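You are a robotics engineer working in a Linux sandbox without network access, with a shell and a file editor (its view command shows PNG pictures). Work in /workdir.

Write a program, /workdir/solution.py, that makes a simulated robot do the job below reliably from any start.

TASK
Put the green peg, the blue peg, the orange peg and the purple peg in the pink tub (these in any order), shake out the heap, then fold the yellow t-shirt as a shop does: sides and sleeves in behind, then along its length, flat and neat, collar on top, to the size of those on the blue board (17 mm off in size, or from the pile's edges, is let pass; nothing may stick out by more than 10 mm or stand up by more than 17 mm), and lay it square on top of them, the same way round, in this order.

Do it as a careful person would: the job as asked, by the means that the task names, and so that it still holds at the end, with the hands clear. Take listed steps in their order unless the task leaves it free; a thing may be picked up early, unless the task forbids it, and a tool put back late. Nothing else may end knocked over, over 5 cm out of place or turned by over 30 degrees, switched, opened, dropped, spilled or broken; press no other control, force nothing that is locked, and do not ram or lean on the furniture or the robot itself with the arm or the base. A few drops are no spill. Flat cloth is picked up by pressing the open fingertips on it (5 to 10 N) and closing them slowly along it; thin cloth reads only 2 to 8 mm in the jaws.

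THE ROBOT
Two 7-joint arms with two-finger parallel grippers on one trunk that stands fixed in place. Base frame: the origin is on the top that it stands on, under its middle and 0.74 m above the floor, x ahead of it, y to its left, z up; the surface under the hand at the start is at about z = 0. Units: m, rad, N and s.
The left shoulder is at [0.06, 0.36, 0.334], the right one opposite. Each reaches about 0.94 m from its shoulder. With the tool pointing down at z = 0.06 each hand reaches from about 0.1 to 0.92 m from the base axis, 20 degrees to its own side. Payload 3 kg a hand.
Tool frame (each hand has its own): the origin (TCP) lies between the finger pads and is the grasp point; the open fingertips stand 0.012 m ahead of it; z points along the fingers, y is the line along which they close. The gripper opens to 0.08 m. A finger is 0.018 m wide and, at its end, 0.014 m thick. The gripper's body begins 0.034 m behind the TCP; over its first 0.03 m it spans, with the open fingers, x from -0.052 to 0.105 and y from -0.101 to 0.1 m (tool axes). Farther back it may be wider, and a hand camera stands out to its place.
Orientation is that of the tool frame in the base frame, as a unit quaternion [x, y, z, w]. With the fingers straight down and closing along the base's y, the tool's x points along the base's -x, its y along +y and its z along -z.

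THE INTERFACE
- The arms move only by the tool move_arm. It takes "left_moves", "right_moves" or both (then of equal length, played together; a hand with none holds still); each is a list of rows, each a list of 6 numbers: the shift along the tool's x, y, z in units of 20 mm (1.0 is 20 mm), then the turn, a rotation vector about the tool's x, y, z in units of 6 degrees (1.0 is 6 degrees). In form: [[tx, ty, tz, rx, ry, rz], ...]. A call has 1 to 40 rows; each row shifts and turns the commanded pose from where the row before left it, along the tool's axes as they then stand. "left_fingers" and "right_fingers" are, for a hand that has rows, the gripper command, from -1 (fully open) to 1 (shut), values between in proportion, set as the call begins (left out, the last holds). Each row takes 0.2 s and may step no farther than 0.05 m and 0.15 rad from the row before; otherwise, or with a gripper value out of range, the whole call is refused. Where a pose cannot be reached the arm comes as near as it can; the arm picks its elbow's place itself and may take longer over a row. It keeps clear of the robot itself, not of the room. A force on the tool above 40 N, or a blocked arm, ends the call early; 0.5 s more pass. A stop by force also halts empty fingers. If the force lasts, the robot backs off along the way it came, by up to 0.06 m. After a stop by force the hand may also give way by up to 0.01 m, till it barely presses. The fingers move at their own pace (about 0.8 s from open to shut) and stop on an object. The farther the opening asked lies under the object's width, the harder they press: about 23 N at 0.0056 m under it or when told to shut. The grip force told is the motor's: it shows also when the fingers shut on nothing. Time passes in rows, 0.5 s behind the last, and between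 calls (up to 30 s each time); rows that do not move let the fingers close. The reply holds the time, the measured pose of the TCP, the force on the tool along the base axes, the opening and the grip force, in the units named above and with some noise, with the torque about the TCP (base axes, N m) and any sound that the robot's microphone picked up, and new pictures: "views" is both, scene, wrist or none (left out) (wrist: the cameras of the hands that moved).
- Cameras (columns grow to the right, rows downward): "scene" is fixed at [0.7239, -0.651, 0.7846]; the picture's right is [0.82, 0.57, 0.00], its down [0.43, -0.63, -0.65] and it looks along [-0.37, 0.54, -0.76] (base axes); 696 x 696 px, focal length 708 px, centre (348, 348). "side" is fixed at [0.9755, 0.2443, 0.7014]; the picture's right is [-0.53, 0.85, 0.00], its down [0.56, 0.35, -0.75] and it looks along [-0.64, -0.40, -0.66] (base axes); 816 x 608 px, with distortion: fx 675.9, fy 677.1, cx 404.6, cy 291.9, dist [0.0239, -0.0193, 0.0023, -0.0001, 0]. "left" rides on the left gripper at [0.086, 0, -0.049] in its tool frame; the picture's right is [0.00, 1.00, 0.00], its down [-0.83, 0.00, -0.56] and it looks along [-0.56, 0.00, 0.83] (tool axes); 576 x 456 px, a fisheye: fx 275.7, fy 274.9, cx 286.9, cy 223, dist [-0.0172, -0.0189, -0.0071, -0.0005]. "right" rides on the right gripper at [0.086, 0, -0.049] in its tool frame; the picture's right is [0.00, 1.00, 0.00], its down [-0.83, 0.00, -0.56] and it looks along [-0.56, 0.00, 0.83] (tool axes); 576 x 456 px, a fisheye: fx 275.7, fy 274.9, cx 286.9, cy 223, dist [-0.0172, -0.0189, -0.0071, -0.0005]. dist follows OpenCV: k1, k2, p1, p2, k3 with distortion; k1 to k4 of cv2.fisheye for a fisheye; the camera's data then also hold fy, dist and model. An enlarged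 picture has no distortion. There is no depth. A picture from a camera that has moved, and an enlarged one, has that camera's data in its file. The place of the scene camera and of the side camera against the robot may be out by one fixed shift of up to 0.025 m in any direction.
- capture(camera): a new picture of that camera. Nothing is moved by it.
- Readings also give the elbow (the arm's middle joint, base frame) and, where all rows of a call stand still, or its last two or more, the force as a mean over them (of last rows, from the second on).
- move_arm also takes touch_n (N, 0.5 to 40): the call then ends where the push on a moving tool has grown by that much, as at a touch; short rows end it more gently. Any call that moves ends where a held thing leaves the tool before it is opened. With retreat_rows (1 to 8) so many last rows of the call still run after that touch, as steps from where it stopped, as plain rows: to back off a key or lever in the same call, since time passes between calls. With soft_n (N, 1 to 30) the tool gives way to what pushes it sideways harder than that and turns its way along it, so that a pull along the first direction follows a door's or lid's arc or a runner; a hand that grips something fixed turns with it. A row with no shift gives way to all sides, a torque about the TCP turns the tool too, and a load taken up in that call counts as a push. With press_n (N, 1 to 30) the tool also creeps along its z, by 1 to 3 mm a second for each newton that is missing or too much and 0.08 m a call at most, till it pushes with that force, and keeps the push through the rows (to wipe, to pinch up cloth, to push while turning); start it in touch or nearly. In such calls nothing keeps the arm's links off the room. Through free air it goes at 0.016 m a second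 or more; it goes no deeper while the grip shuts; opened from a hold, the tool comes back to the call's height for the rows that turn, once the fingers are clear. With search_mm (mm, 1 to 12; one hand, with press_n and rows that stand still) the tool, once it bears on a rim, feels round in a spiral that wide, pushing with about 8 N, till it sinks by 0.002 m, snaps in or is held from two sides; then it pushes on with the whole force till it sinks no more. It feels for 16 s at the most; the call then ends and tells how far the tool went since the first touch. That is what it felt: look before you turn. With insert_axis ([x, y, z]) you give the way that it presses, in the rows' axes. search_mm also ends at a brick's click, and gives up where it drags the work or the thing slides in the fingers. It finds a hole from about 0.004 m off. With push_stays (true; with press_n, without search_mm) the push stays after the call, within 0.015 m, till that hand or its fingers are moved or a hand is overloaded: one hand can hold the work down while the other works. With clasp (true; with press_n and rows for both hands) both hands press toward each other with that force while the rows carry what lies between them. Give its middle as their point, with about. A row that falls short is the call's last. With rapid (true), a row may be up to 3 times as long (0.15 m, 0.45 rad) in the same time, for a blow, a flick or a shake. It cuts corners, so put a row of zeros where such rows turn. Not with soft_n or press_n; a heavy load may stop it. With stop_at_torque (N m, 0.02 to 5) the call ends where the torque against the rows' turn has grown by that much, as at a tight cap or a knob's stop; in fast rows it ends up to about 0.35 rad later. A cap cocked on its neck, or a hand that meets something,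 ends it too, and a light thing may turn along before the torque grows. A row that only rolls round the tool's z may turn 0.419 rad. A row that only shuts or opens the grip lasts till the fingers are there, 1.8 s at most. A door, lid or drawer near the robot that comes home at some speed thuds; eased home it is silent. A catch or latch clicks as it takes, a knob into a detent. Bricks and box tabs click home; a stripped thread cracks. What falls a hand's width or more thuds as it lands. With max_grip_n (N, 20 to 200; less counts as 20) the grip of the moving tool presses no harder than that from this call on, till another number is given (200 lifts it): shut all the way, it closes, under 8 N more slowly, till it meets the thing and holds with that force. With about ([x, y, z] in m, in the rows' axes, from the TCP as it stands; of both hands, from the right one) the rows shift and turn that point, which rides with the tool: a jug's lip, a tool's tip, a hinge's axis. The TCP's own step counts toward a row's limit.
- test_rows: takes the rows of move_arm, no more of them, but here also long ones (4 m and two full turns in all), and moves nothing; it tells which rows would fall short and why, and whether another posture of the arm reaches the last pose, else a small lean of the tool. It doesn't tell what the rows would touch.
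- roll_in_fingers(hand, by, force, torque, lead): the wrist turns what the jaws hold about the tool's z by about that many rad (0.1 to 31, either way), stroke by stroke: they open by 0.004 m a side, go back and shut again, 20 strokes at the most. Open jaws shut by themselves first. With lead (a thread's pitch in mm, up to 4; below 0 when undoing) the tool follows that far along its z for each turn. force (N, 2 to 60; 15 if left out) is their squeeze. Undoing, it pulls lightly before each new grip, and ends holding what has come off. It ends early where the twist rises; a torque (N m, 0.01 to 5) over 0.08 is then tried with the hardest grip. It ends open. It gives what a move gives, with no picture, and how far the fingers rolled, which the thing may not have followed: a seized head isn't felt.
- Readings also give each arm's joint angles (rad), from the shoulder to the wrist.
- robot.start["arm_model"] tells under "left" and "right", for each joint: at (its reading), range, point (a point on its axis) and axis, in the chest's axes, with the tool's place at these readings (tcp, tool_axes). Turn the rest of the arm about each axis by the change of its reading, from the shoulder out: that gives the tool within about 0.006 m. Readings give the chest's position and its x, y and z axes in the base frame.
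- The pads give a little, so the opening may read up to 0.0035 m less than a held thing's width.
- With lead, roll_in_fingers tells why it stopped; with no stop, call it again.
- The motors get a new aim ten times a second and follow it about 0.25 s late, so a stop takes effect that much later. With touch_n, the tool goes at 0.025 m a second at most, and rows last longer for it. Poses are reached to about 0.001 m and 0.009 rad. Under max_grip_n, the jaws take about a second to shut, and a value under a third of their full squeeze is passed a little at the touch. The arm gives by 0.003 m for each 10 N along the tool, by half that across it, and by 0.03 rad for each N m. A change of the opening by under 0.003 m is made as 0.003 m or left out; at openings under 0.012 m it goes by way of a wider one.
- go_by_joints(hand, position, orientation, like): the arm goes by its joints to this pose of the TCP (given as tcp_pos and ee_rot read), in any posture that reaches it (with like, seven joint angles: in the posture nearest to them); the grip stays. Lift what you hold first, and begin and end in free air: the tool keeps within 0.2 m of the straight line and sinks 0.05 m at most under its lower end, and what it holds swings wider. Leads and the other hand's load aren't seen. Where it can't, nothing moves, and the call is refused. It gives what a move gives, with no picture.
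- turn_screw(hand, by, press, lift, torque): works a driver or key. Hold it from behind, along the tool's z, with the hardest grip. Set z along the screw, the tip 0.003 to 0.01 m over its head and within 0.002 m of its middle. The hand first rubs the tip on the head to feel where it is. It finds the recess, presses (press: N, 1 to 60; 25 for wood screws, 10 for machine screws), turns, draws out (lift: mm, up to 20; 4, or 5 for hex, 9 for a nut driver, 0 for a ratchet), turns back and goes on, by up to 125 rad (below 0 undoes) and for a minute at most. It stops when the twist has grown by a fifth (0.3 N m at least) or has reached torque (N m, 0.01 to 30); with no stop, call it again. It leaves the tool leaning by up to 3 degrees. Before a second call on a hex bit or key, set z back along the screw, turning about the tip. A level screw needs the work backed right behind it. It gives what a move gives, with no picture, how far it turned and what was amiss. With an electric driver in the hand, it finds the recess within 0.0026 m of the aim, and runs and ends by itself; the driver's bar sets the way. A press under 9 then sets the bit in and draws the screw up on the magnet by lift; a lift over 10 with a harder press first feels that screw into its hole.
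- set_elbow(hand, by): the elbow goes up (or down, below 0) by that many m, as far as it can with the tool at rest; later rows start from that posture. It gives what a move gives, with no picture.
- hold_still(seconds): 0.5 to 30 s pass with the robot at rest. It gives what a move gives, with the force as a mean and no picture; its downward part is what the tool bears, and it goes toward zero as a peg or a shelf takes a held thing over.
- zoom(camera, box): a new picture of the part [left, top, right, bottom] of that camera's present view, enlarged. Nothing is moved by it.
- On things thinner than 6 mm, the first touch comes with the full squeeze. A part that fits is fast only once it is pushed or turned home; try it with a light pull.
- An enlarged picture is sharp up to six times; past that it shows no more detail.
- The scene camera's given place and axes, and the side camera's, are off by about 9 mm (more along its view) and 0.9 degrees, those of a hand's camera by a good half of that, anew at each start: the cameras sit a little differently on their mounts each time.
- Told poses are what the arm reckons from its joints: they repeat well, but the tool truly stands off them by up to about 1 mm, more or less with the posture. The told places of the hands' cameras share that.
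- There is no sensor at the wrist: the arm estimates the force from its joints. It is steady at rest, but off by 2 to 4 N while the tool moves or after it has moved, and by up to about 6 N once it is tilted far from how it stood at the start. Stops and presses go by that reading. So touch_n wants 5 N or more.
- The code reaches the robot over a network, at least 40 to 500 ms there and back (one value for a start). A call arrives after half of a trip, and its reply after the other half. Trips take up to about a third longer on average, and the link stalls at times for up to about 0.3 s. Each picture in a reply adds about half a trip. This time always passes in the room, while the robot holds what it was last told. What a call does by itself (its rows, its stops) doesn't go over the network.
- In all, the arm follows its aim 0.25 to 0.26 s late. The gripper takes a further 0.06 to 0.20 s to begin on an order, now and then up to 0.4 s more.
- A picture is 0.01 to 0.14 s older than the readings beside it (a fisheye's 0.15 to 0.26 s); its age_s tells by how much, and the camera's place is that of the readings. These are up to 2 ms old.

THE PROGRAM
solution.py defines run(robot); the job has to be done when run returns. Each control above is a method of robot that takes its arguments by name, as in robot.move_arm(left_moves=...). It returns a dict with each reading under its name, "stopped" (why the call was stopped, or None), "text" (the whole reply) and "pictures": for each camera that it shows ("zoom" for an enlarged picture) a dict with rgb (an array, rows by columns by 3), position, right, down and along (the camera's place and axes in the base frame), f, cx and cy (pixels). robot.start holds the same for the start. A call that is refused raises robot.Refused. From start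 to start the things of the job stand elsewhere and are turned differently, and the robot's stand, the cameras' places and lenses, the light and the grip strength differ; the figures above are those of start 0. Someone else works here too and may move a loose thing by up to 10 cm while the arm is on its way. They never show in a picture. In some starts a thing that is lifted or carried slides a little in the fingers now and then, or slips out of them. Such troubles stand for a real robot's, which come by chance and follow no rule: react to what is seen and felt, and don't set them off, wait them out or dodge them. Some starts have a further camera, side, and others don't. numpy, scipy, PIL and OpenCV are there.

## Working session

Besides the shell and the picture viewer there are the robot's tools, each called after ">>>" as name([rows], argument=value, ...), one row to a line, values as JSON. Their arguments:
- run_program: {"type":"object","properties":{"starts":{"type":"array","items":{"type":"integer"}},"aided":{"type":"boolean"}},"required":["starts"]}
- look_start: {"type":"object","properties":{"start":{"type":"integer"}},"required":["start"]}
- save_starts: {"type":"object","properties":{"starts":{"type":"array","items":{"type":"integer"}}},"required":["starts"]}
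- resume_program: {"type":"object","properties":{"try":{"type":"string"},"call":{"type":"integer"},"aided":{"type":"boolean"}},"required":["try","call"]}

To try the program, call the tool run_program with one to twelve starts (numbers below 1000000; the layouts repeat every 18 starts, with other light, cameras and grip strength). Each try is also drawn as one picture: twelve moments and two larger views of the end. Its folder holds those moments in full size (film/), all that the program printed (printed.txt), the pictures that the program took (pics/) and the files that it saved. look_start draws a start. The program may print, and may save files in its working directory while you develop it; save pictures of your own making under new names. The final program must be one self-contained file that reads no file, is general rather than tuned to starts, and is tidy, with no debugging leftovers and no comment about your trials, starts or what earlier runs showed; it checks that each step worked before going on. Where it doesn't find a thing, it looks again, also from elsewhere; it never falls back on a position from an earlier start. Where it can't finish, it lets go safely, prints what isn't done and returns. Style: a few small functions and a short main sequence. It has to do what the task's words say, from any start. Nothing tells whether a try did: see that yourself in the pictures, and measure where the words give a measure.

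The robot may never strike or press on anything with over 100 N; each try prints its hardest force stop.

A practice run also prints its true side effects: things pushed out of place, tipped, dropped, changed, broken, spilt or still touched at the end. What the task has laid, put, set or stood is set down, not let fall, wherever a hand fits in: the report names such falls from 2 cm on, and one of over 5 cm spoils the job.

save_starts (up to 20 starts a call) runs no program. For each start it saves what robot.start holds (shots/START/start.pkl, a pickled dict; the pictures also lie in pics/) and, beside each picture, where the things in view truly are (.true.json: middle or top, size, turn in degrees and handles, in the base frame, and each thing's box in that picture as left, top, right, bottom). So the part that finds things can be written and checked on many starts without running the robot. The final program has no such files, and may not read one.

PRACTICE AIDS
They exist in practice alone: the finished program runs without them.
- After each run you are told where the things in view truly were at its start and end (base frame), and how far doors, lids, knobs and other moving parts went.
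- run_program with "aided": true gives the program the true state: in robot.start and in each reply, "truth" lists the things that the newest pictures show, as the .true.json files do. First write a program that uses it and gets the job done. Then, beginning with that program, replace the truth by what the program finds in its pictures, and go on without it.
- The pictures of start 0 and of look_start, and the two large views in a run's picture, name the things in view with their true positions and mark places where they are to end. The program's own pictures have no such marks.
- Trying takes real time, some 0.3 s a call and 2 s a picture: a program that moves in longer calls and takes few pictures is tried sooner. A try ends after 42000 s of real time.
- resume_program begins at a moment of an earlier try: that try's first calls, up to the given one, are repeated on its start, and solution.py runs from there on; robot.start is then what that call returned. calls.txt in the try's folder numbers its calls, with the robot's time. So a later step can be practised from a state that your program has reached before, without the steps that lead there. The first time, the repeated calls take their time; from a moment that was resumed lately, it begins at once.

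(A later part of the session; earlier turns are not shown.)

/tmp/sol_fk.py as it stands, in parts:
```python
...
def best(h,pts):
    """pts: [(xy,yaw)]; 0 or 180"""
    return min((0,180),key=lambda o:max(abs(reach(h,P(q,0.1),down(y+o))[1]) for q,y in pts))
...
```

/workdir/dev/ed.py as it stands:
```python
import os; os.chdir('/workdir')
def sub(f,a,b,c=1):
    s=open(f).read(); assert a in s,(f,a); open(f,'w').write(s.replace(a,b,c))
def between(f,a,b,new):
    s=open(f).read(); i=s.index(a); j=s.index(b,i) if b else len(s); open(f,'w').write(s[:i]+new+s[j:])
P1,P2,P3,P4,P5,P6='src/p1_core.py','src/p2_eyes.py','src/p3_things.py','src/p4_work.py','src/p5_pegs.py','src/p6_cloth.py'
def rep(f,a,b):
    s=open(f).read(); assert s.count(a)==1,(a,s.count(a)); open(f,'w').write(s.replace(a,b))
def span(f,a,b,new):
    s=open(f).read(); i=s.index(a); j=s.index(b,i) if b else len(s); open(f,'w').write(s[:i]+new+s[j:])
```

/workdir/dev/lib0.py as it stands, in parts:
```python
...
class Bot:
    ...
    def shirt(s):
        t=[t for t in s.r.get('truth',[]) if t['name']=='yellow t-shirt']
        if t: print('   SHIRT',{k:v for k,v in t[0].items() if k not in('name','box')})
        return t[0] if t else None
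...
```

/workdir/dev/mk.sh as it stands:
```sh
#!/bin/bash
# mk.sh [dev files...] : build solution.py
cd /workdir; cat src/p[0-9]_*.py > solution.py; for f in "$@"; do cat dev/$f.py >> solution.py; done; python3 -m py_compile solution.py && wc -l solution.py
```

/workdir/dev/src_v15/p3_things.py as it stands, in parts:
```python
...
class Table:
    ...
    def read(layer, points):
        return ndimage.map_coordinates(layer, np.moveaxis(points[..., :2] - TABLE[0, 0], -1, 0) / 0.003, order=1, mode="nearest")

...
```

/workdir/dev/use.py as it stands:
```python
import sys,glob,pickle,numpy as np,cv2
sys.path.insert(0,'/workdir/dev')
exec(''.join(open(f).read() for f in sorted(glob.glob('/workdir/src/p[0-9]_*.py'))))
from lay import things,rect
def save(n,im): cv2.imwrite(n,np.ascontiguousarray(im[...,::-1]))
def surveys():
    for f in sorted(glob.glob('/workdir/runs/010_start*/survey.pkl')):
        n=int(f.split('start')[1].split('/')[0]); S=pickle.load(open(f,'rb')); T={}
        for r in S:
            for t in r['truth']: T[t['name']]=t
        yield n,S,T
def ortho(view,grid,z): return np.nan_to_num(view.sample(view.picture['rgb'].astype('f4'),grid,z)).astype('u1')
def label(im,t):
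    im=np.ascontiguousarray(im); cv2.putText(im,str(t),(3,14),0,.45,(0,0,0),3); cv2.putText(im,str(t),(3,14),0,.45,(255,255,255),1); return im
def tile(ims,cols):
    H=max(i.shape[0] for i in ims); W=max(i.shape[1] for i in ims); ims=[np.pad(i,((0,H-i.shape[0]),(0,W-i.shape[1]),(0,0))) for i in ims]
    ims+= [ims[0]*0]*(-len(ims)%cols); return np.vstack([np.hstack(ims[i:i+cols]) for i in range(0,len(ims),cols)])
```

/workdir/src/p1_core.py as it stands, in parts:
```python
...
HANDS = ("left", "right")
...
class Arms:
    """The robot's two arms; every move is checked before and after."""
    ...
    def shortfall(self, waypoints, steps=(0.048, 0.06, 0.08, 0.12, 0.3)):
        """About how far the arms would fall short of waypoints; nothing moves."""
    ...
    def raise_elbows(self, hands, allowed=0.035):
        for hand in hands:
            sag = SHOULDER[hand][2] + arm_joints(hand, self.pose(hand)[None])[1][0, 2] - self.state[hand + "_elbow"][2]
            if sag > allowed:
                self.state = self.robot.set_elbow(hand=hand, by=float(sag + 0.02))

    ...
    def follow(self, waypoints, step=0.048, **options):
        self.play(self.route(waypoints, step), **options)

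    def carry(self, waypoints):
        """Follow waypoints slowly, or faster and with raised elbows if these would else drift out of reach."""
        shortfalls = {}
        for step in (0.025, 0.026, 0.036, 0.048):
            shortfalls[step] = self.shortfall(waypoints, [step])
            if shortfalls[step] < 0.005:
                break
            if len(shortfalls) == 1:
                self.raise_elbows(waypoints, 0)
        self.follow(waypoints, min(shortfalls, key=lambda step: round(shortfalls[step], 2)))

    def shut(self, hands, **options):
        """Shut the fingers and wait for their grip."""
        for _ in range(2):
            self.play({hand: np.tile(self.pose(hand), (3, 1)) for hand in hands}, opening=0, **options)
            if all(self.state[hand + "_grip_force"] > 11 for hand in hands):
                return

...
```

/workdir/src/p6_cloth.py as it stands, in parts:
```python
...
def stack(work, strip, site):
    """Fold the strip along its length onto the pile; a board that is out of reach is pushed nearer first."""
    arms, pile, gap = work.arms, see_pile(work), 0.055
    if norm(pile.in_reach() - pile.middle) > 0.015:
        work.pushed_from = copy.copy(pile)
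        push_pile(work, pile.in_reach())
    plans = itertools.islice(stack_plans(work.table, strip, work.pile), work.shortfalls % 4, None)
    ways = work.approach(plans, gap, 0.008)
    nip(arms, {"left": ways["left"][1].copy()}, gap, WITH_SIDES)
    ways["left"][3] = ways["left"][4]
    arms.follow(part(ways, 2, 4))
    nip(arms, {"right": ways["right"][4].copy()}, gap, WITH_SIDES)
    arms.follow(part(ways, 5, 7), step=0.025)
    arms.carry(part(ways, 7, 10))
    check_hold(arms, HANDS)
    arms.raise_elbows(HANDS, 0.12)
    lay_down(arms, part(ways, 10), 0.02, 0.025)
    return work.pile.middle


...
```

```bash
cd /workdir; cat > /tmp/e.py <<'E'
from ed import *
span(P1,'    def carry(self','    def shut(','''    def carry(self, waypoints, step=0.025):
        """Follow waypoints slowly; if the elbows would drift astray so, raise them and take the pace that does best."""
        if self.shortfall(waypoints, [step]) > 0.005:
            self.raise_elbows(waypoints, 0)
            step = min((step, 0.036, 0.048), key=lambda step: round(self.shortfall(waypoints, [step]), 2))
        self.follow(waypoints, step)

''')
rep(P6,'''    arms.raise_elbows(HANDS, 0.12)
''','')
E
PYTHONPATH=dev:$PYTHONPATH python3 /tmp/e.py && bash dev/mk.sh log; for d in runs/035_start* runs/033_start*; do grep -m1 "pull_out/lay_down" $d/log.txt | grep -o "| [lr][0-9]* \[[^]]*\]" | python3 -c "
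import sys,re,math
s=sys.stdin.read(); p=eval(s[s.index('['):]); print('%.2f'%math.hypot(*p[:2]),end=' ')"; done; echo; cd dev; export OMP_NUM_THREADS=1; nproc; (for l in "1 5" "11 14" "0 4" "13 16"; do timeout 500 python3 dry.py $l > /tmp/dry_${l// /_}.txt 2>&1 & done; wait); cat /tmp/dry_*.txt | cut -c1-250
```

```text
1442 solution.py
0.44 0.46 0.33 0.44 0.46 0.48 0.47 0.46 0.45 0.48 0.47 0.42 0.44 0.43 0.48 0.47 0.45 0.44 0.47 0.45 0.42 0.45 0.48 0.45 
1
0 
   fold_shirt #1 lack 0.000 cost 12 t 3.3 {'l': [(-40, 44, 0), (-40, -20, 0), (-40, 10, -16)], 'r': [(140, -23, 0), (140, -23, 0), (140, -60, 0)]}
   !! 57 ['stack', 'lay_down', 'follow'] left (np.float64(-0.014), 'reach', 4, [0.2, 0.28, 0.22, -51.47, 9.94, -38.18])
   calls 62 time 197
4 
   fold_shirt #1 lack 0.000 cost 5 t 1.9 {'l': [(-45, 44, 0), (-45, -20, 0), (-45, 10, -15)], 'r': [(135, -24, 0), (135, -24, 0), (135, -60, 0)]}
   !! 56 ['stack', 'carry', 'follow'] right (np.float64(-0.003), 'reach', 19, [0.12, 0.03, 0.3, 115.4, -60.0, -0.12])
   !! 57 ['stack', 'lay_down', 'follow'] left (np.float64(-0.015), 'reach', 5, [0.13, 0.17, 0.2, -68.58, 15.45, -31.97])
   !! 57 ['stack', 'lay_down', 'follow'] right (np.float64(-0.005), 'reach', 1, [0.12, 0.03, 0.26, 115.4, -60.01, -0.17])
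   calls 62 time 196
11 
   fold_shirt #1 lack 0.000 cost 29 t 11.7 {'l': [(-40, 44, 0), (-40, -24, 0), (-40, 10, 15)], 'r': [(-40, 44, 0), (-40, 43, 0), (-40, 74, 0)]}
   !! 57 ['stack', 'lay_down', 'follow'] left (np.float64(-0.015), 'reach', 21, [0.18, 0.27, 0.12, -16.43, 39.65, -18.56])
   !! 58 ['stack', 'lay_down', 'follow'] left (np.float64(-0.015), 'reach', 9, [0.22, 0.35, 0.17, -16.24, 24.77, -31.44])
   !! 59 ['ready', 'go', 'travel'] left (np.float64(-0.015), 'reach', 0, [0.22, 0.35, 0.17, -16.24, 24.77, -31.44])
   !! 59 ['ready', 'go', 'travel'] right (np.float64(-0.041), 'reach', 18, [0.32, 0.27, 0.16, 13.18, 49.73, -13.8])
   calls 63 time 208
1 
   fold_shirt #1 lack 0.002 cost 56 t 8.3 {'l': [(-45, 44, 0), (-45, -25, 0), (-45, 10, 15)], 'r': [(-45, 44, 0), (-45, 43, 0), (-45, 74, 0)]}
   !! 57 ['stack', 'lay_down', 'follow'] left (np.float64(-0.015), 'reach', 21, [0.17, 0.29, 0.12, -21.91, 41.8, -12.68])
   !! 59 ['ready', 'go', 'travel'] right (np.float64(-0.03), 'reach', 20, [0.31, 0.26, 0.16, 12.42, 48.29, -15.56])
   calls 63 time 208
5 
   !! 10 ['pinch', 'nip', 'follow'] right (np.float64(-0.0), 'reach', 1, [0.25, -0.25, 0.05, 80.8, 26.29, 0.0])
   !! 43 ['stack', 'push_pile', 'shove'] left (np.float64(-0.041), 'head', 8, [0.57, 0.65, 0.01, 72.32, 20.0, -0.0])
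   !! 44 ['stack', 'push_pile', 'shove'] left (np.float64(-0.041), 'head', 0, [0.55, 0.58, 0.02, 72.32, 20.0, 0.0])
   fold_shirt #1 lack 0.001 cost 11 t 1.8 {'l': [(-90, 44, 0), (-94, -16, 7), (-90, 10, -15)], 'r': [(90, -26, 0), (90, -24, 0), (90, -60, 0)]}
   !! 70 ['put_pile_back', 'push_pile', 'shove'] left (np.float64(-0.041), 'head', 8, [0.48, 0.36, 0.01, -107.68, 20.0, -0.0])
   !! 71 ['put_pile_back', 'push_pile', 'shove'] left (np.float64(-0.041), 'head', 0, [0.5, 0.42, 0.02, -107.68, 20.0, -0.0])
   calls 73 time 229
```

```bash
cd /workdir; cp -r src dev/src_v16
```

```text
(no output)
```

>>> run_program(starts=[397,401,410,415,419,428,396,400,402,403,405,408])

```text
start 397: the program ran to its end; ended at 176 s after 75 calls; force stops 0; side effects: none; picture: runs/036_start397/film.png
truly, at the start (base frame, m): green peg middle [0.619, 0.007, 0.009], turned 138.0 degrees; tub top [0.568, -0.321, 0.004], turned 136.0 degrees; blue peg middle [0.549, 0.101, 0.009], turned 73.0 degrees; orange peg middle [0.454, 0.172, 0.009], turned 146.0 degrees; purple peg middle [0.484, -0.02, 0.009], turned 153.0 degrees; yellow t-shirt middle [0.485, -0.524, 0.032], its own corners (two of the hem, then the upper outer ends) [[0.552, -0.481, 0.001], [0.492, -0.523, 0.001], [0.394, -0.46, 0.001], [0.57, -0.565, 0.001]], the middle of its top edge [0.4, -0.544, 0.005], 21% lying open; pink tub middle [0.568, -0.321, 0.028], turned 136.0 degrees; washing basin middle [0.732, -0.226, 0.03], turned 135.0 degrees; folded white t-shirt middle [0.207, 0.218, 0.039], turned 153.0 degrees
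truly, at the end (base frame, m): green peg middle [0.551, -0.318, 0.013], turned 93.0 degrees; tub top [0.57, -0.32, 0.004], turned 136.0 degrees; blue peg middle [0.59, -0.317, 0.013], turned 90.0 degrees; orange peg middle [0.569, -0.336, 0.03], turned 179.0 degrees; purple peg middle [0.576, -0.299, 0.03], turned -180.0 degrees; yellow t-shirt middle [0.455, -0.416, 0.019], its own corners (two of the hem, then the upper outer ends) [[0.551, -0.465, 0.002], [0.454, -0.435, 0.002], [0.38, -0.226, 0.009], [0.547, -0.57, 0.001]], the middle of its top edge [0.347, -0.453, 0.002], 37% lying open; pink tub middle [0.57, -0.32, 0.028], turned 136.0 degrees
truly, parts that move: brown carton back bottom flap turns from 90 (shut) to 0 (open) degrees: 0 at the start, 0 to 0 on the way, 0 at the end; brown carton back wall turns from 90 (shut) to 0 (open) degrees: 178 at the start, 178 to 178 on the way, 178 at the end
Looking again: there is no room for the hands.
Looking again: there is no room for the hands.
Looking again: there is no room for the hands.
Looking again: there is no room for the hands.
Looking again: there is no room for the hands.
Looking again: there is no room for the hands.
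Looking again: there is no room for the hands.
Looking again: there is no room for the hands.
Looking again: there is no room for the hands.
Looking again: there is no room for the hands.
Looking again: there is no room for the hands.
Not done: the job was broken off: the shirt isn't folded and on the pile.
calls 75 real 468

start 401: the program ran to its end; ended at 369 s after 132 calls; force stops 0; side effects: none; picture: runs/036_start401/film.png
truly, at the start (base frame, m): green peg middle [0.662, 0.051, 0.009], turned -7.0 degrees; tub top [0.366, -0.13, 0.004], turned 103.0 degrees; blue peg middle [0.653, 0.137, 0.009], turned 80.0 degrees; orange peg middle [0.647, 0.281, 0.009], turned 115.0 degrees; purple peg middle [0.489, 0.083, 0.009], turned 91.0 degrees; yellow t-shirt middle [0.194, -0.167, 0.032], its own corners (two of the hem, then the upper outer ends) [[0.274, -0.162, 0.001], [0.201, -0.17, 0.001], [0.144, -0.068, 0.001], [0.25, -0.244, 0.001]], the middle of its top edge [0.11, -0.145, 0.005], 21% lying open; washing basin middle [0.584, -0.163, 0.03], turned 97.0 degrees; pink tub middle [0.366, -0.13, 0.028], turned 103.0 degrees
truly, at the end (base frame, m): green peg middle [0.378, -0.113, 0.013], turned -34.0 degrees; tub top [0.366, -0.13, 0.004], turned 103.0 degrees; blue peg middle [0.355, -0.142, 0.013], turned 147.0 degrees; orange peg middle [0.347, -0.121, 0.03], turned 57.0 degrees; purple peg middle [0.376, -0.14, 0.03], turned 58.0 degrees; yellow t-shirt middle [0.551, 0.569, 0.062], its own corners (two of the hem, then the upper outer ends) [[0.451, 0.556, 0.057], [0.49, 0.62, 0.054], [0.521, 0.588, 0.059], [0.531, 0.598, 0.072]], the middle of its top edge [0.441, 0.612, 0.05], 29% lying open; folded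 white t-shirt middle [0.545, 0.568, 0.039], turned 73.0 degrees; folded red t-shirt middle [0.547, 0.564, 0.018], turned 71.0 degrees; laundry board middle [0.547, 0.564, 0.004], turned 72.0 degrees
truly, parts that move: brown carton right bottom flap turns from 90 (shut) to 0 (open) degrees: -0 at the start, -0 to -0 on the way, -0 at the end; brown carton back bottom flap turns from 90 (shut) to 0 (open) degrees: 0 at the start, 0 to 0 on the way, 0 at the end; brown carton front bottom flap turns from 90 (shut) to 0 (open) degrees: 0 at the start, 0 to 0 on the way, 0 at the end; brown carton left bottom flap turns from 90 (shut) to 0 (open) degrees: 0 at the start, 0 to 0 on the way, 0 at the end
Done.
calls 132 real 2068

start 410: the program ran to its end; ended at 353 s after 131 calls; force stops 0; side effects: none; picture: runs/036_start410/film.png
truly, at the start (base frame, m): green peg middle [0.536, -0.06, 0.009], turned 125.0 degrees; tub top [0.494, -0.379, 0.004], turned 124.0 degrees; blue peg middle [0.481, 0.031, 0.009], turned 129.0 degrees; orange peg middle [0.395, 0.098, 0.009], turned 151.0 degrees; purple peg middle [0.494, -0.089, 0.009], turned 128.0 degrees; yellow t-shirt middle [0.437, -0.622, 0.032], its own corners (two of the hem, then the upper outer ends) [[0.492, -0.565, 0.001], [0.444, -0.62, 0.001], [0.333, -0.584, 0.001], [0.53, -0.641, 0.001]], the middle of its top edge [0.361, -0.664, 0.005], 21% lying open; washing basin middle [0.692, -0.261, 0.03], turned 135.0 degrees; pink tub middle [0.494, -0.379, 0.028], turned 124.0 degrees
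truly, at the end (base frame, m): green peg middle [0.474, -0.377, 0.013], turned 77.0 degrees; tub top [0.494, -0.379, 0.004], turned 124.0 degrees; blue peg middle [0.509, -0.384, 0.013], turned 78.0 degrees; orange peg middle [0.489, -0.401, 0.03], turned 169.0 degrees; purple peg middle [0.497, -0.366, 0.03], turned 169.0 degrees; yellow t-shirt middle [0.197, 0.198, 0.064], its own corners (two of the hem, then the upper outer ends) [[0.166, 0.14, 0.052], [0.115, 0.178, 0.051], [0.167, 0.183, 0.06], [0.169, 0.184, 0.074]], the middle of its top edge [0.118, 0.113, 0.053], 27% lying open; pink tub middle [0.494, -0.379, 0.028], turned 124.0 degrees
Not done: the job was broken off: a place is out of reach.
calls 131 real 2028

start 415: the program ran to its end; ended at 404 s after 126 calls; force stops 0; side effects: none; picture: runs/036_start415/film.png
truly, at the start (base frame, m): green peg middle [0.619, 0.007, 0.009], turned 138.0 degrees; tub top [0.568, -0.321, 0.004], turned 136.0 degrees; blue peg middle [0.549, 0.101, 0.009], turned 73.0 degrees; orange peg middle [0.454, 0.172, 0.009], turned 146.0 degrees; purple peg middle [0.484, -0.02, 0.009], turned 153.0 degrees; yellow t-shirt middle [0.485, -0.524, 0.032], its own corners (two of the hem, then the upper outer ends) [[0.552, -0.481, 0.001], [0.492, -0.523, 0.001], [0.394, -0.46, 0.001], [0.57, -0.565, 0.001]], the middle of its top edge [0.4, -0.544, 0.005], 21% lying open; pink tub middle [0.568, -0.321, 0.028], turned 136.0 degrees; washing basin middle [0.732, -0.226, 0.03], turned 135.0 degrees
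truly, at the end (base frame, m): green peg middle [0.55, -0.319, 0.013], turned 89.0 degrees; tub top [0.568, -0.321, 0.004], turned 136.0 degrees; blue peg middle [0.582, -0.319, 0.013], turned 87.0 degrees; orange peg middle [0.568, -0.337, 0.03], turned 180.0 degrees; purple peg middle [0.57, -0.3, 0.03], turned -180.0 degrees; yellow t-shirt middle [0.211, 0.233, 0.063], its own corners (two of the hem, then the upper outer ends) [[0.189, 0.165, 0.055], [0.151, 0.18, 0.053], [0.174, 0.205, 0.063], [0.153, 0.217, 0.064]], the middle of its top edge [0.171, 0.127, 0.051], 27% lying open; pink tub middle [0.568, -0.321, 0.028], turned 136.0 degrees
truly, parts that move: brown carton back bottom flap turns from 90 (shut) to 0 (open) degrees: 0 at the start, 0 to 0 on the way, 0 at the end; brown carton left bottom flap turns from 90 (shut) to 0 (open) degrees: 0 at the start, 0 to 0 on the way, 0 at the end
Done.
calls 126 real 2223

start 419: the program ran to its end; ended at 378 s after 130 calls; force stops 0; side effects: none; picture: runs/036_start419/film.png
truly, at the start (base frame, m): green peg middle [0.662, 0.051, 0.009], turned -7.0 degrees; tub top [0.366, -0.13, 0.004], turned 103.0 degrees; blue peg middle [0.653, 0.136, 0.009], turned 80.0 degrees; orange peg middle [0.647, 0.281, 0.009], turned 115.0 degrees; purple peg middle [0.489, 0.083, 0.009], turned 91.0 degrees; yellow t-shirt middle [0.194, -0.167, 0.032], its own corners (two of the hem, then the upper outer ends) [[0.274, -0.163, 0.001], [0.201, -0.17, 0.001], [0.144, -0.068, 0.001], [0.25, -0.244, 0.001]], the middle of its top edge [0.11, -0.145, 0.005], 21% lying open; washing basin middle [0.584, -0.163, 0.03], turned 97.0 degrees; pink tub middle [0.366, -0.13, 0.028],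 turned 103.0 degrees; folded white t-shirt middle [0.543, 0.566, 0.039], turned 73.0 degrees; folded red t-shirt middle [0.545, 0.562, 0.018], turned 71.0 degrees; laundry board middle [0.545, 0.562, 0.004], turned 72.0 degrees
truly, at the end (base frame, m): green peg middle [0.379, -0.114, 0.013], turned -34.0 degrees; tub top [0.366, -0.13, 0.004], turned 103.0 degrees; blue peg middle [0.361, -0.145, 0.013], turned 148.0 degrees; orange peg middle [0.348, -0.119, 0.03], turned 57.0 degrees; purple peg middle [0.378, -0.14, 0.03], turned 58.0 degrees; yellow t-shirt middle [0.553, 0.573, 0.062], its own corners (two of the hem, then the upper outer ends) [[0.467, 0.566, 0.053], [0.489, 0.651, 0.054], [0.509, 0.584, 0.062], [0.519, 0.607, 0.064]], the middle of its top edge [0.441, 0.609, 0.051], 28% lying open; folded white t-shirt middle [0.545, 0.568, 0.039], turned 73.0 degrees; folded red t-shirt middle [0.547, 0.564, 0.018], turned 70.0 degrees; laundry board middle [0.547, 0.564, 0.004], turned 72.0 degrees
Done.
calls 130 real 2130

start 428: the program ran to its end; ended at 373 s after 138 calls; force stops 1, the hardest at 47 N; side effects: none; picture: runs/036_start428/film.png
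truly, at the start (base frame, m): green peg middle [0.536, -0.06, 0.009], turned 125.0 degrees; tub top [0.494, -0.379, 0.004], turned 124.0 degrees; blue peg middle [0.481, 0.031, 0.009], turned 129.0 degrees; orange peg middle [0.395, 0.098, 0.009], turned 151.0 degrees; purple peg middle [0.494, -0.089, 0.009], turned 128.0 degrees; yellow t-shirt middle [0.437, -0.622, 0.032], its own corners (two of the hem, then the upper outer ends) [[0.492, -0.565, 0.001], [0.444, -0.62, 0.001], [0.333, -0.584, 0.001], [0.53, -0.641, 0.001]], the middle of its top edge [0.361, -0.664, 0.005], 21% lying open; pink tub middle [0.494, -0.379, 0.028], turned 124.0 degrees; washing basin middle [0.692, -0.261, 0.03], turned 135.0 degrees
truly, at the end (base frame, m): green peg middle [0.471, -0.377, 0.013], turned 78.0 degrees; tub top [0.494, -0.379, 0.004], turned 124.0 degrees; blue peg middle [0.505, -0.39, 0.013], turned 80.0 degrees; orange peg middle [0.491, -0.394, 0.03], turned 169.0 degrees; purple peg middle [0.501, -0.364, 0.03], turned 169.0 degrees; yellow t-shirt middle [0.196, 0.206, 0.062], its own corners (two of the hem, then the upper outer ends) [[0.158, 0.099, 0.059], [0.09, 0.182, 0.054], [0.163, 0.192, 0.058], [0.136, 0.209, 0.065]], the middle of its top edge [0.121, 0.13, 0.051], 27% lying open; pink tub middle [0.494, -0.379, 0.028], turned 124.0 degrees
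truly, parts that move: brown carton back bottom flap turns from 90 (shut) to 0 (open) degrees: 0 at the start, 0 to 0 on the way, 0 at the end; brown carton back wall turns from 90 (shut) to 0 (open) degrees: 178 at the start, 178 to 178 on the way, 178 at the end
Not done: the shirt lies 26 mm off the pile's edges.
calls 138 real 2073

start 396: the program ran to its end; ended at 340 s after 120 calls; force stops 0; side effects: none; picture: runs/036_start396/film.png
truly, at the start (base frame, m): green peg middle [0.622, 0.008, 0.009], turned 157.0 degrees; tub top [0.553, -0.319, 0.004], turned 114.0 degrees; blue peg middle [0.556, 0.096, 0.009], turned 135.0 degrees; orange peg middle [0.479, 0.177, 0.009], turned 149.0 degrees; purple peg middle [0.545, -0.037, 0.009], turned -84.0 degrees; yellow t-shirt middle [0.464, -0.528, 0.032], its own corners (two of the hem, then the upper outer ends) [[0.522, -0.473, 0.001], [0.471, -0.526, 0.001], [0.362, -0.484, 0.001], [0.555, -0.551, 0.001]], the middle of its top edge [0.385, -0.565, 0.005], 21% lying open; pink tub middle [0.553, -0.319, 0.028], turned 114.0 degrees; folded white t-shirt middle [0.262, 0.258, 0.039], turned 135.0 degrees; folded red t-shirt middle [0.264, 0.258, 0.018], turned 132.0 degrees; laundry board middle [0.266, 0.258, 0.004], turned 133.0 degrees
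truly, at the end (base frame, m): green peg middle [0.534, -0.313, 0.013], turned 68.0 degrees; tub top [0.553, -0.319, 0.004], turned 114.0 degrees; blue peg middle [0.565, -0.326, 0.013], turned 69.0 degrees; orange peg middle [0.543, -0.337, 0.03], turned 158.0 degrees; purple peg middle [0.561, -0.303, 0.03], turned -23.0 degrees; yellow t-shirt middle [0.267, 0.275, 0.064], its own corners (two of the hem, then the upper outer ends) [[0.227, 0.162, 0.051], [0.183, 0.241, 0.056], [0.238, 0.223, 0.059], [0.245, 0.265, 0.074]], the middle of its top edge [0.181, 0.215, 0.058], 24% lying open; pink tub middle [0.553, -0.319, 0.028], turned 114.0 degrees
Not done: the shirt is 19 mm off the size of the others; the shirt lies 21 mm off the pile's edges.
calls 120 real 2084

start 400: the program ran to its end; ended at 395 s after 136 calls; force stops 0; side effects: none; picture: runs/036_start400/film.png
truly, at the start (base frame, m): green peg middle [0.561, -0.073, 0.009], turned 160.0 degrees; tub top [0.527, -0.421, 0.004], turned 135.0 degrees; blue peg middle [0.469, 0.011, 0.009], turned 123.0 degrees; orange peg middle [0.413, 0.098, 0.009], turned 134.0 degrees; purple peg middle [0.42, -0.09, 0.009], turned 149.0 degrees; yellow t-shirt middle [0.427, -0.616, 0.032], its own corners (two of the hem, then the upper outer ends) [[0.479, -0.556, 0.001], [0.434, -0.613, 0.001], [0.321, -0.582, 0.001], [0.521, -0.63, 0.001]], the middle of its top edge [0.352, -0.66, 0.005], 21% lying open; pink tub middle [0.527, -0.421, 0.028], turned 135.0 degrees
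truly, at the end (base frame, m): green peg middle [0.529, -0.398, 0.013], turned -179.0 degrees; tub top [0.527, -0.421, 0.004], turned 135.0 degrees; blue peg middle [0.53, -0.434, 0.013], turned -179.0 degrees; orange peg middle [0.505, -0.417, 0.03], turned 86.0 degrees; purple peg middle [0.544, -0.421, 0.03], turned 92.0 degrees; yellow t-shirt middle [0.174, 0.139, 0.062], its own corners (two of the hem, then the upper outer ends) [[0.124, 0.103, 0.052], [0.091, 0.124, 0.054], [0.143, 0.132, 0.062], [0.117, 0.139, 0.066]], the middle of its top edge [0.082, 0.079, 0.056], 27% lying open; pink tub middle [0.527, -0.421, 0.028], turned 135.0 degrees
truly, parts that move: brown carton back bottom flap turns from 90 (shut) to 0 (open) degrees: 0 at the start, 0 to 0 on the way, 0 at the end
Done.
calls 136 real 2158

start 402: the program ran to its end; ended at 336 s after 121 calls; force stops 0; side effects: none; picture: runs/036_start402/film.png
truly, at the start (base frame, m): green peg middle [0.616, 0.001, 0.009], turned -47.0 degrees; tub top [0.553, -0.306, 0.004], turned 157.0 degrees; blue peg middle [0.559, 0.077, 0.009], turned 140.0 degrees; orange peg middle [0.482, 0.179, 0.009], turned 121.0 degrees; purple peg middle [0.516, -0.062, 0.009], turned -93.0 degrees; yellow t-shirt middle [0.525, -0.53, 0.032], its own corners (two of the hem, then the upper outer ends) [[0.579, -0.472, 0.001], [0.532, -0.528, 0.001], [0.421, -0.493, 0.001], [0.618, -0.548, 0.001]], the middle of its top edge [0.448, -0.572, 0.005], 21% lying open; pink tub middle [0.553, -0.306, 0.028], turned 157.0 degrees; washing basin middle [0.736, -0.202, 0.03], turned 133.0 degrees
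truly, at the end (base frame, m): green peg middle [0.55, -0.289, 0.013], turned 23.0 degrees; tub top [0.553, -0.306, 0.004], turned 157.0 degrees; blue peg middle [0.561, -0.32, 0.013], turned -158.0 degrees; orange peg middle [0.535, -0.314, 0.03], turned 111.0 degrees; purple peg middle [0.568, -0.298, 0.03], turned -68.0 degrees; yellow t-shirt middle [0.274, 0.251, 0.063], its own corners (two of the hem, then the upper outer ends) [[0.246, 0.168, 0.055], [0.19, 0.225, 0.054], [0.233, 0.228, 0.057], [0.228, 0.245, 0.067]], the middle of its top edge [0.203, 0.162, 0.051], 29% lying open; pink tub middle [0.553, -0.306, 0.028], turned 157.0 degrees
Not done: the shirt is 20 mm off the size of the others.
calls 121 real 2000

start 403: the program ran to its end; ended at 337 s after 122 calls; force stops 0; side effects: none; picture: runs/036_start403/film.png
truly, at the start (base frame, m): green peg middle [0.62, 0.026, 0.009], turned 127.0 degrees; tub top [0.55, -0.322, 0.004], turned 112.0 degrees; blue peg middle [0.553, 0.105, 0.009], turned 122.0 degrees; orange peg middle [0.452, 0.165, 0.009], turned 126.0 degrees; purple peg middle [0.519, -0.095, 0.009], turned -120.0 degrees; yellow t-shirt middle [0.499, -0.512, 0.032], its own corners (two of the hem, then the upper outer ends) [[0.555, -0.455, 0.001], [0.507, -0.51, 0.001], [0.396, -0.473, 0.001], [0.592, -0.531, 0.001]], the middle of its top edge [0.422, -0.553, 0.005], 20% lying open; pink tub middle [0.55, -0.322, 0.028], turned 112.0 degrees; folded white t-shirt middle [0.266, 0.24, 0.039], turned 133.0 degrees; folded red t-shirt middle [0.268, 0.241, 0.018], turned 131.0 degrees
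truly, at the end (base frame, m): green peg middle [0.532, -0.315, 0.013], turned 66.0 degrees; tub top [0.55, -0.322, 0.004], turned 112.0 degrees; blue peg middle [0.57, -0.327, 0.013], turned 70.0 degrees; orange peg middle [0.542, -0.337, 0.03], turned 157.0 degrees; purple peg middle [0.559, -0.31, 0.03], turned 157.0 degrees; yellow t-shirt middle [0.28, 0.244, 0.062], its own corners (two of the hem, then the upper outer ends) [[0.241, 0.19, 0.053], [0.215, 0.2, 0.055], [0.256, 0.212, 0.058], [0.231, 0.24, 0.066]], the middle of its top edge [0.195, 0.169, 0.054], 27% lying open; pink tub middle [0.55, -0.322, 0.028], turned 112.0 degrees
truly, parts that move: brown carton right bottom flap turns from 90 (shut) to 0 (open) degrees: -0 at the start, -0 to -0 on the way, -0 at the end; brown carton back bottom flap turns from 90 (shut) to 0 (open) degrees: 0 at the start, 0 to 0 on the way, 0 at the end; brown carton front bottom flap turns from 90 (shut) to 0 (open) degrees: 0 at the start, 0 to 0 on the way, 0 at the end; brown carton left bottom flap turns from 90 (shut) to 0 (open) degrees: 0 at the start, 0 to 0 on the way, 0 at the end
Done.
calls 122 real 2169

start 405: the program ran to its end; ended at 348 s after 122 calls; force stops 0; side effects: none; picture: runs/036_start405/film.png
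truly, at the start (base frame, m): green peg middle [0.625, 0.013, 0.009], turned 131.0 degrees; tub top [0.568, -0.315, 0.004], turned 124.0 degrees; blue peg middle [0.534, 0.085, 0.009], turned 171.0 degrees; orange peg middle [0.48, 0.149, 0.009], turned 146.0 degrees; purple peg middle [0.496, -0.135, 0.009], turned 49.0 degrees; yellow t-shirt middle [0.499, -0.551, 0.032], its own corners (two of the hem, then the upper outer ends) [[0.536, -0.481, 0.001], [0.505, -0.548, 0.001], [0.388, -0.543, 0.001], [0.593, -0.544, 0.001]], the middle of its top edge [0.436, -0.612, 0.005], 21% lying open; pink tub middle [0.568, -0.315, 0.028], turned 124.0 degrees; washing basin middle [0.729, -0.18, 0.03], turned 139.0 degrees
truly, at the end (base frame, m): green peg middle [0.548, -0.303, 0.013], turned 77.0 degrees; tub top [0.568, -0.315, 0.004], turned 124.0 degrees; blue peg middle [0.584, -0.317, 0.013], turned -101.0 degrees; orange peg middle [0.562, -0.334, 0.03], turned 166.0 degrees; purple peg middle [0.573, -0.299, 0.03], turned -10.0 degrees; yellow t-shirt middle [0.264, 0.279, 0.063], its own corners (two of the hem, then the upper outer ends) [[0.225, 0.23, 0.051], [0.199, 0.228, 0.053], [0.252, 0.258, 0.064], [0.212, 0.269, 0.066]], the middle of its top edge [0.18, 0.198, 0.051], 27% lying open; pink tub middle [0.568, -0.315, 0.028], turned 124.0 degrees
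Done.
calls 122 real 2057

start 408: the program ran to its end; ended at 346 s after 119 calls; force stops 0; side effects: none; picture: runs/036_start408/film.png
truly, at the start (base frame, m): green peg middle [0.612, 0.007, 0.009], turned 130.0 degrees; tub top [0.595, -0.343, 0.004], turned 138.0 degrees; blue peg middle [0.549, 0.079, 0.009], turned 134.0 degrees; orange peg middle [0.504, 0.159, 0.009], turned 116.0 degrees; purple peg middle [0.48, -0.018, 0.009], turned 150.0 degrees; yellow t-shirt middle [0.51, -0.508, 0.032], its own corners (two of the hem, then the upper outer ends) [[0.561, -0.447, 0.001], [0.517, -0.505, 0.001], [0.404, -0.475, 0.001], [0.604, -0.52, 0.001]], the middle of its top edge [0.436, -0.553, 0.005], 21% lying open; pink tub middle [0.595, -0.343, 0.028], turned 138.0 degrees; folded white t-shirt middle [0.232, 0.199, 0.039], turned 133.0 degrees; folded red t-shirt middle [0.234, 0.2, 0.018], turned 130.0 degrees
truly, at the end (base frame, m): green peg middle [0.572, -0.341, 0.013], turned 89.0 degrees; tub top [0.595, -0.343, 0.004], turned 138.0 degrees; blue peg middle [0.609, -0.338, 0.013], turned 91.0 degrees; orange peg middle [0.596, -0.36, 0.03], turned -178.0 degrees; purple peg middle [0.595, -0.323, 0.03], turned -178.0 degrees; yellow t-shirt middle [0.249, 0.209, 0.064], its own corners (two of the hem, then the upper outer ends) [[0.208, 0.143, 0.053], [0.178, 0.168, 0.056], [0.224, 0.164, 0.062], [0.211, 0.197, 0.067]], the middle of its top edge [0.175, 0.125, 0.051], 27% lying open; pink tub middle [0.595, -0.343, 0.028], turned 138.0 degrees
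Done.
calls 119 real 2065
```

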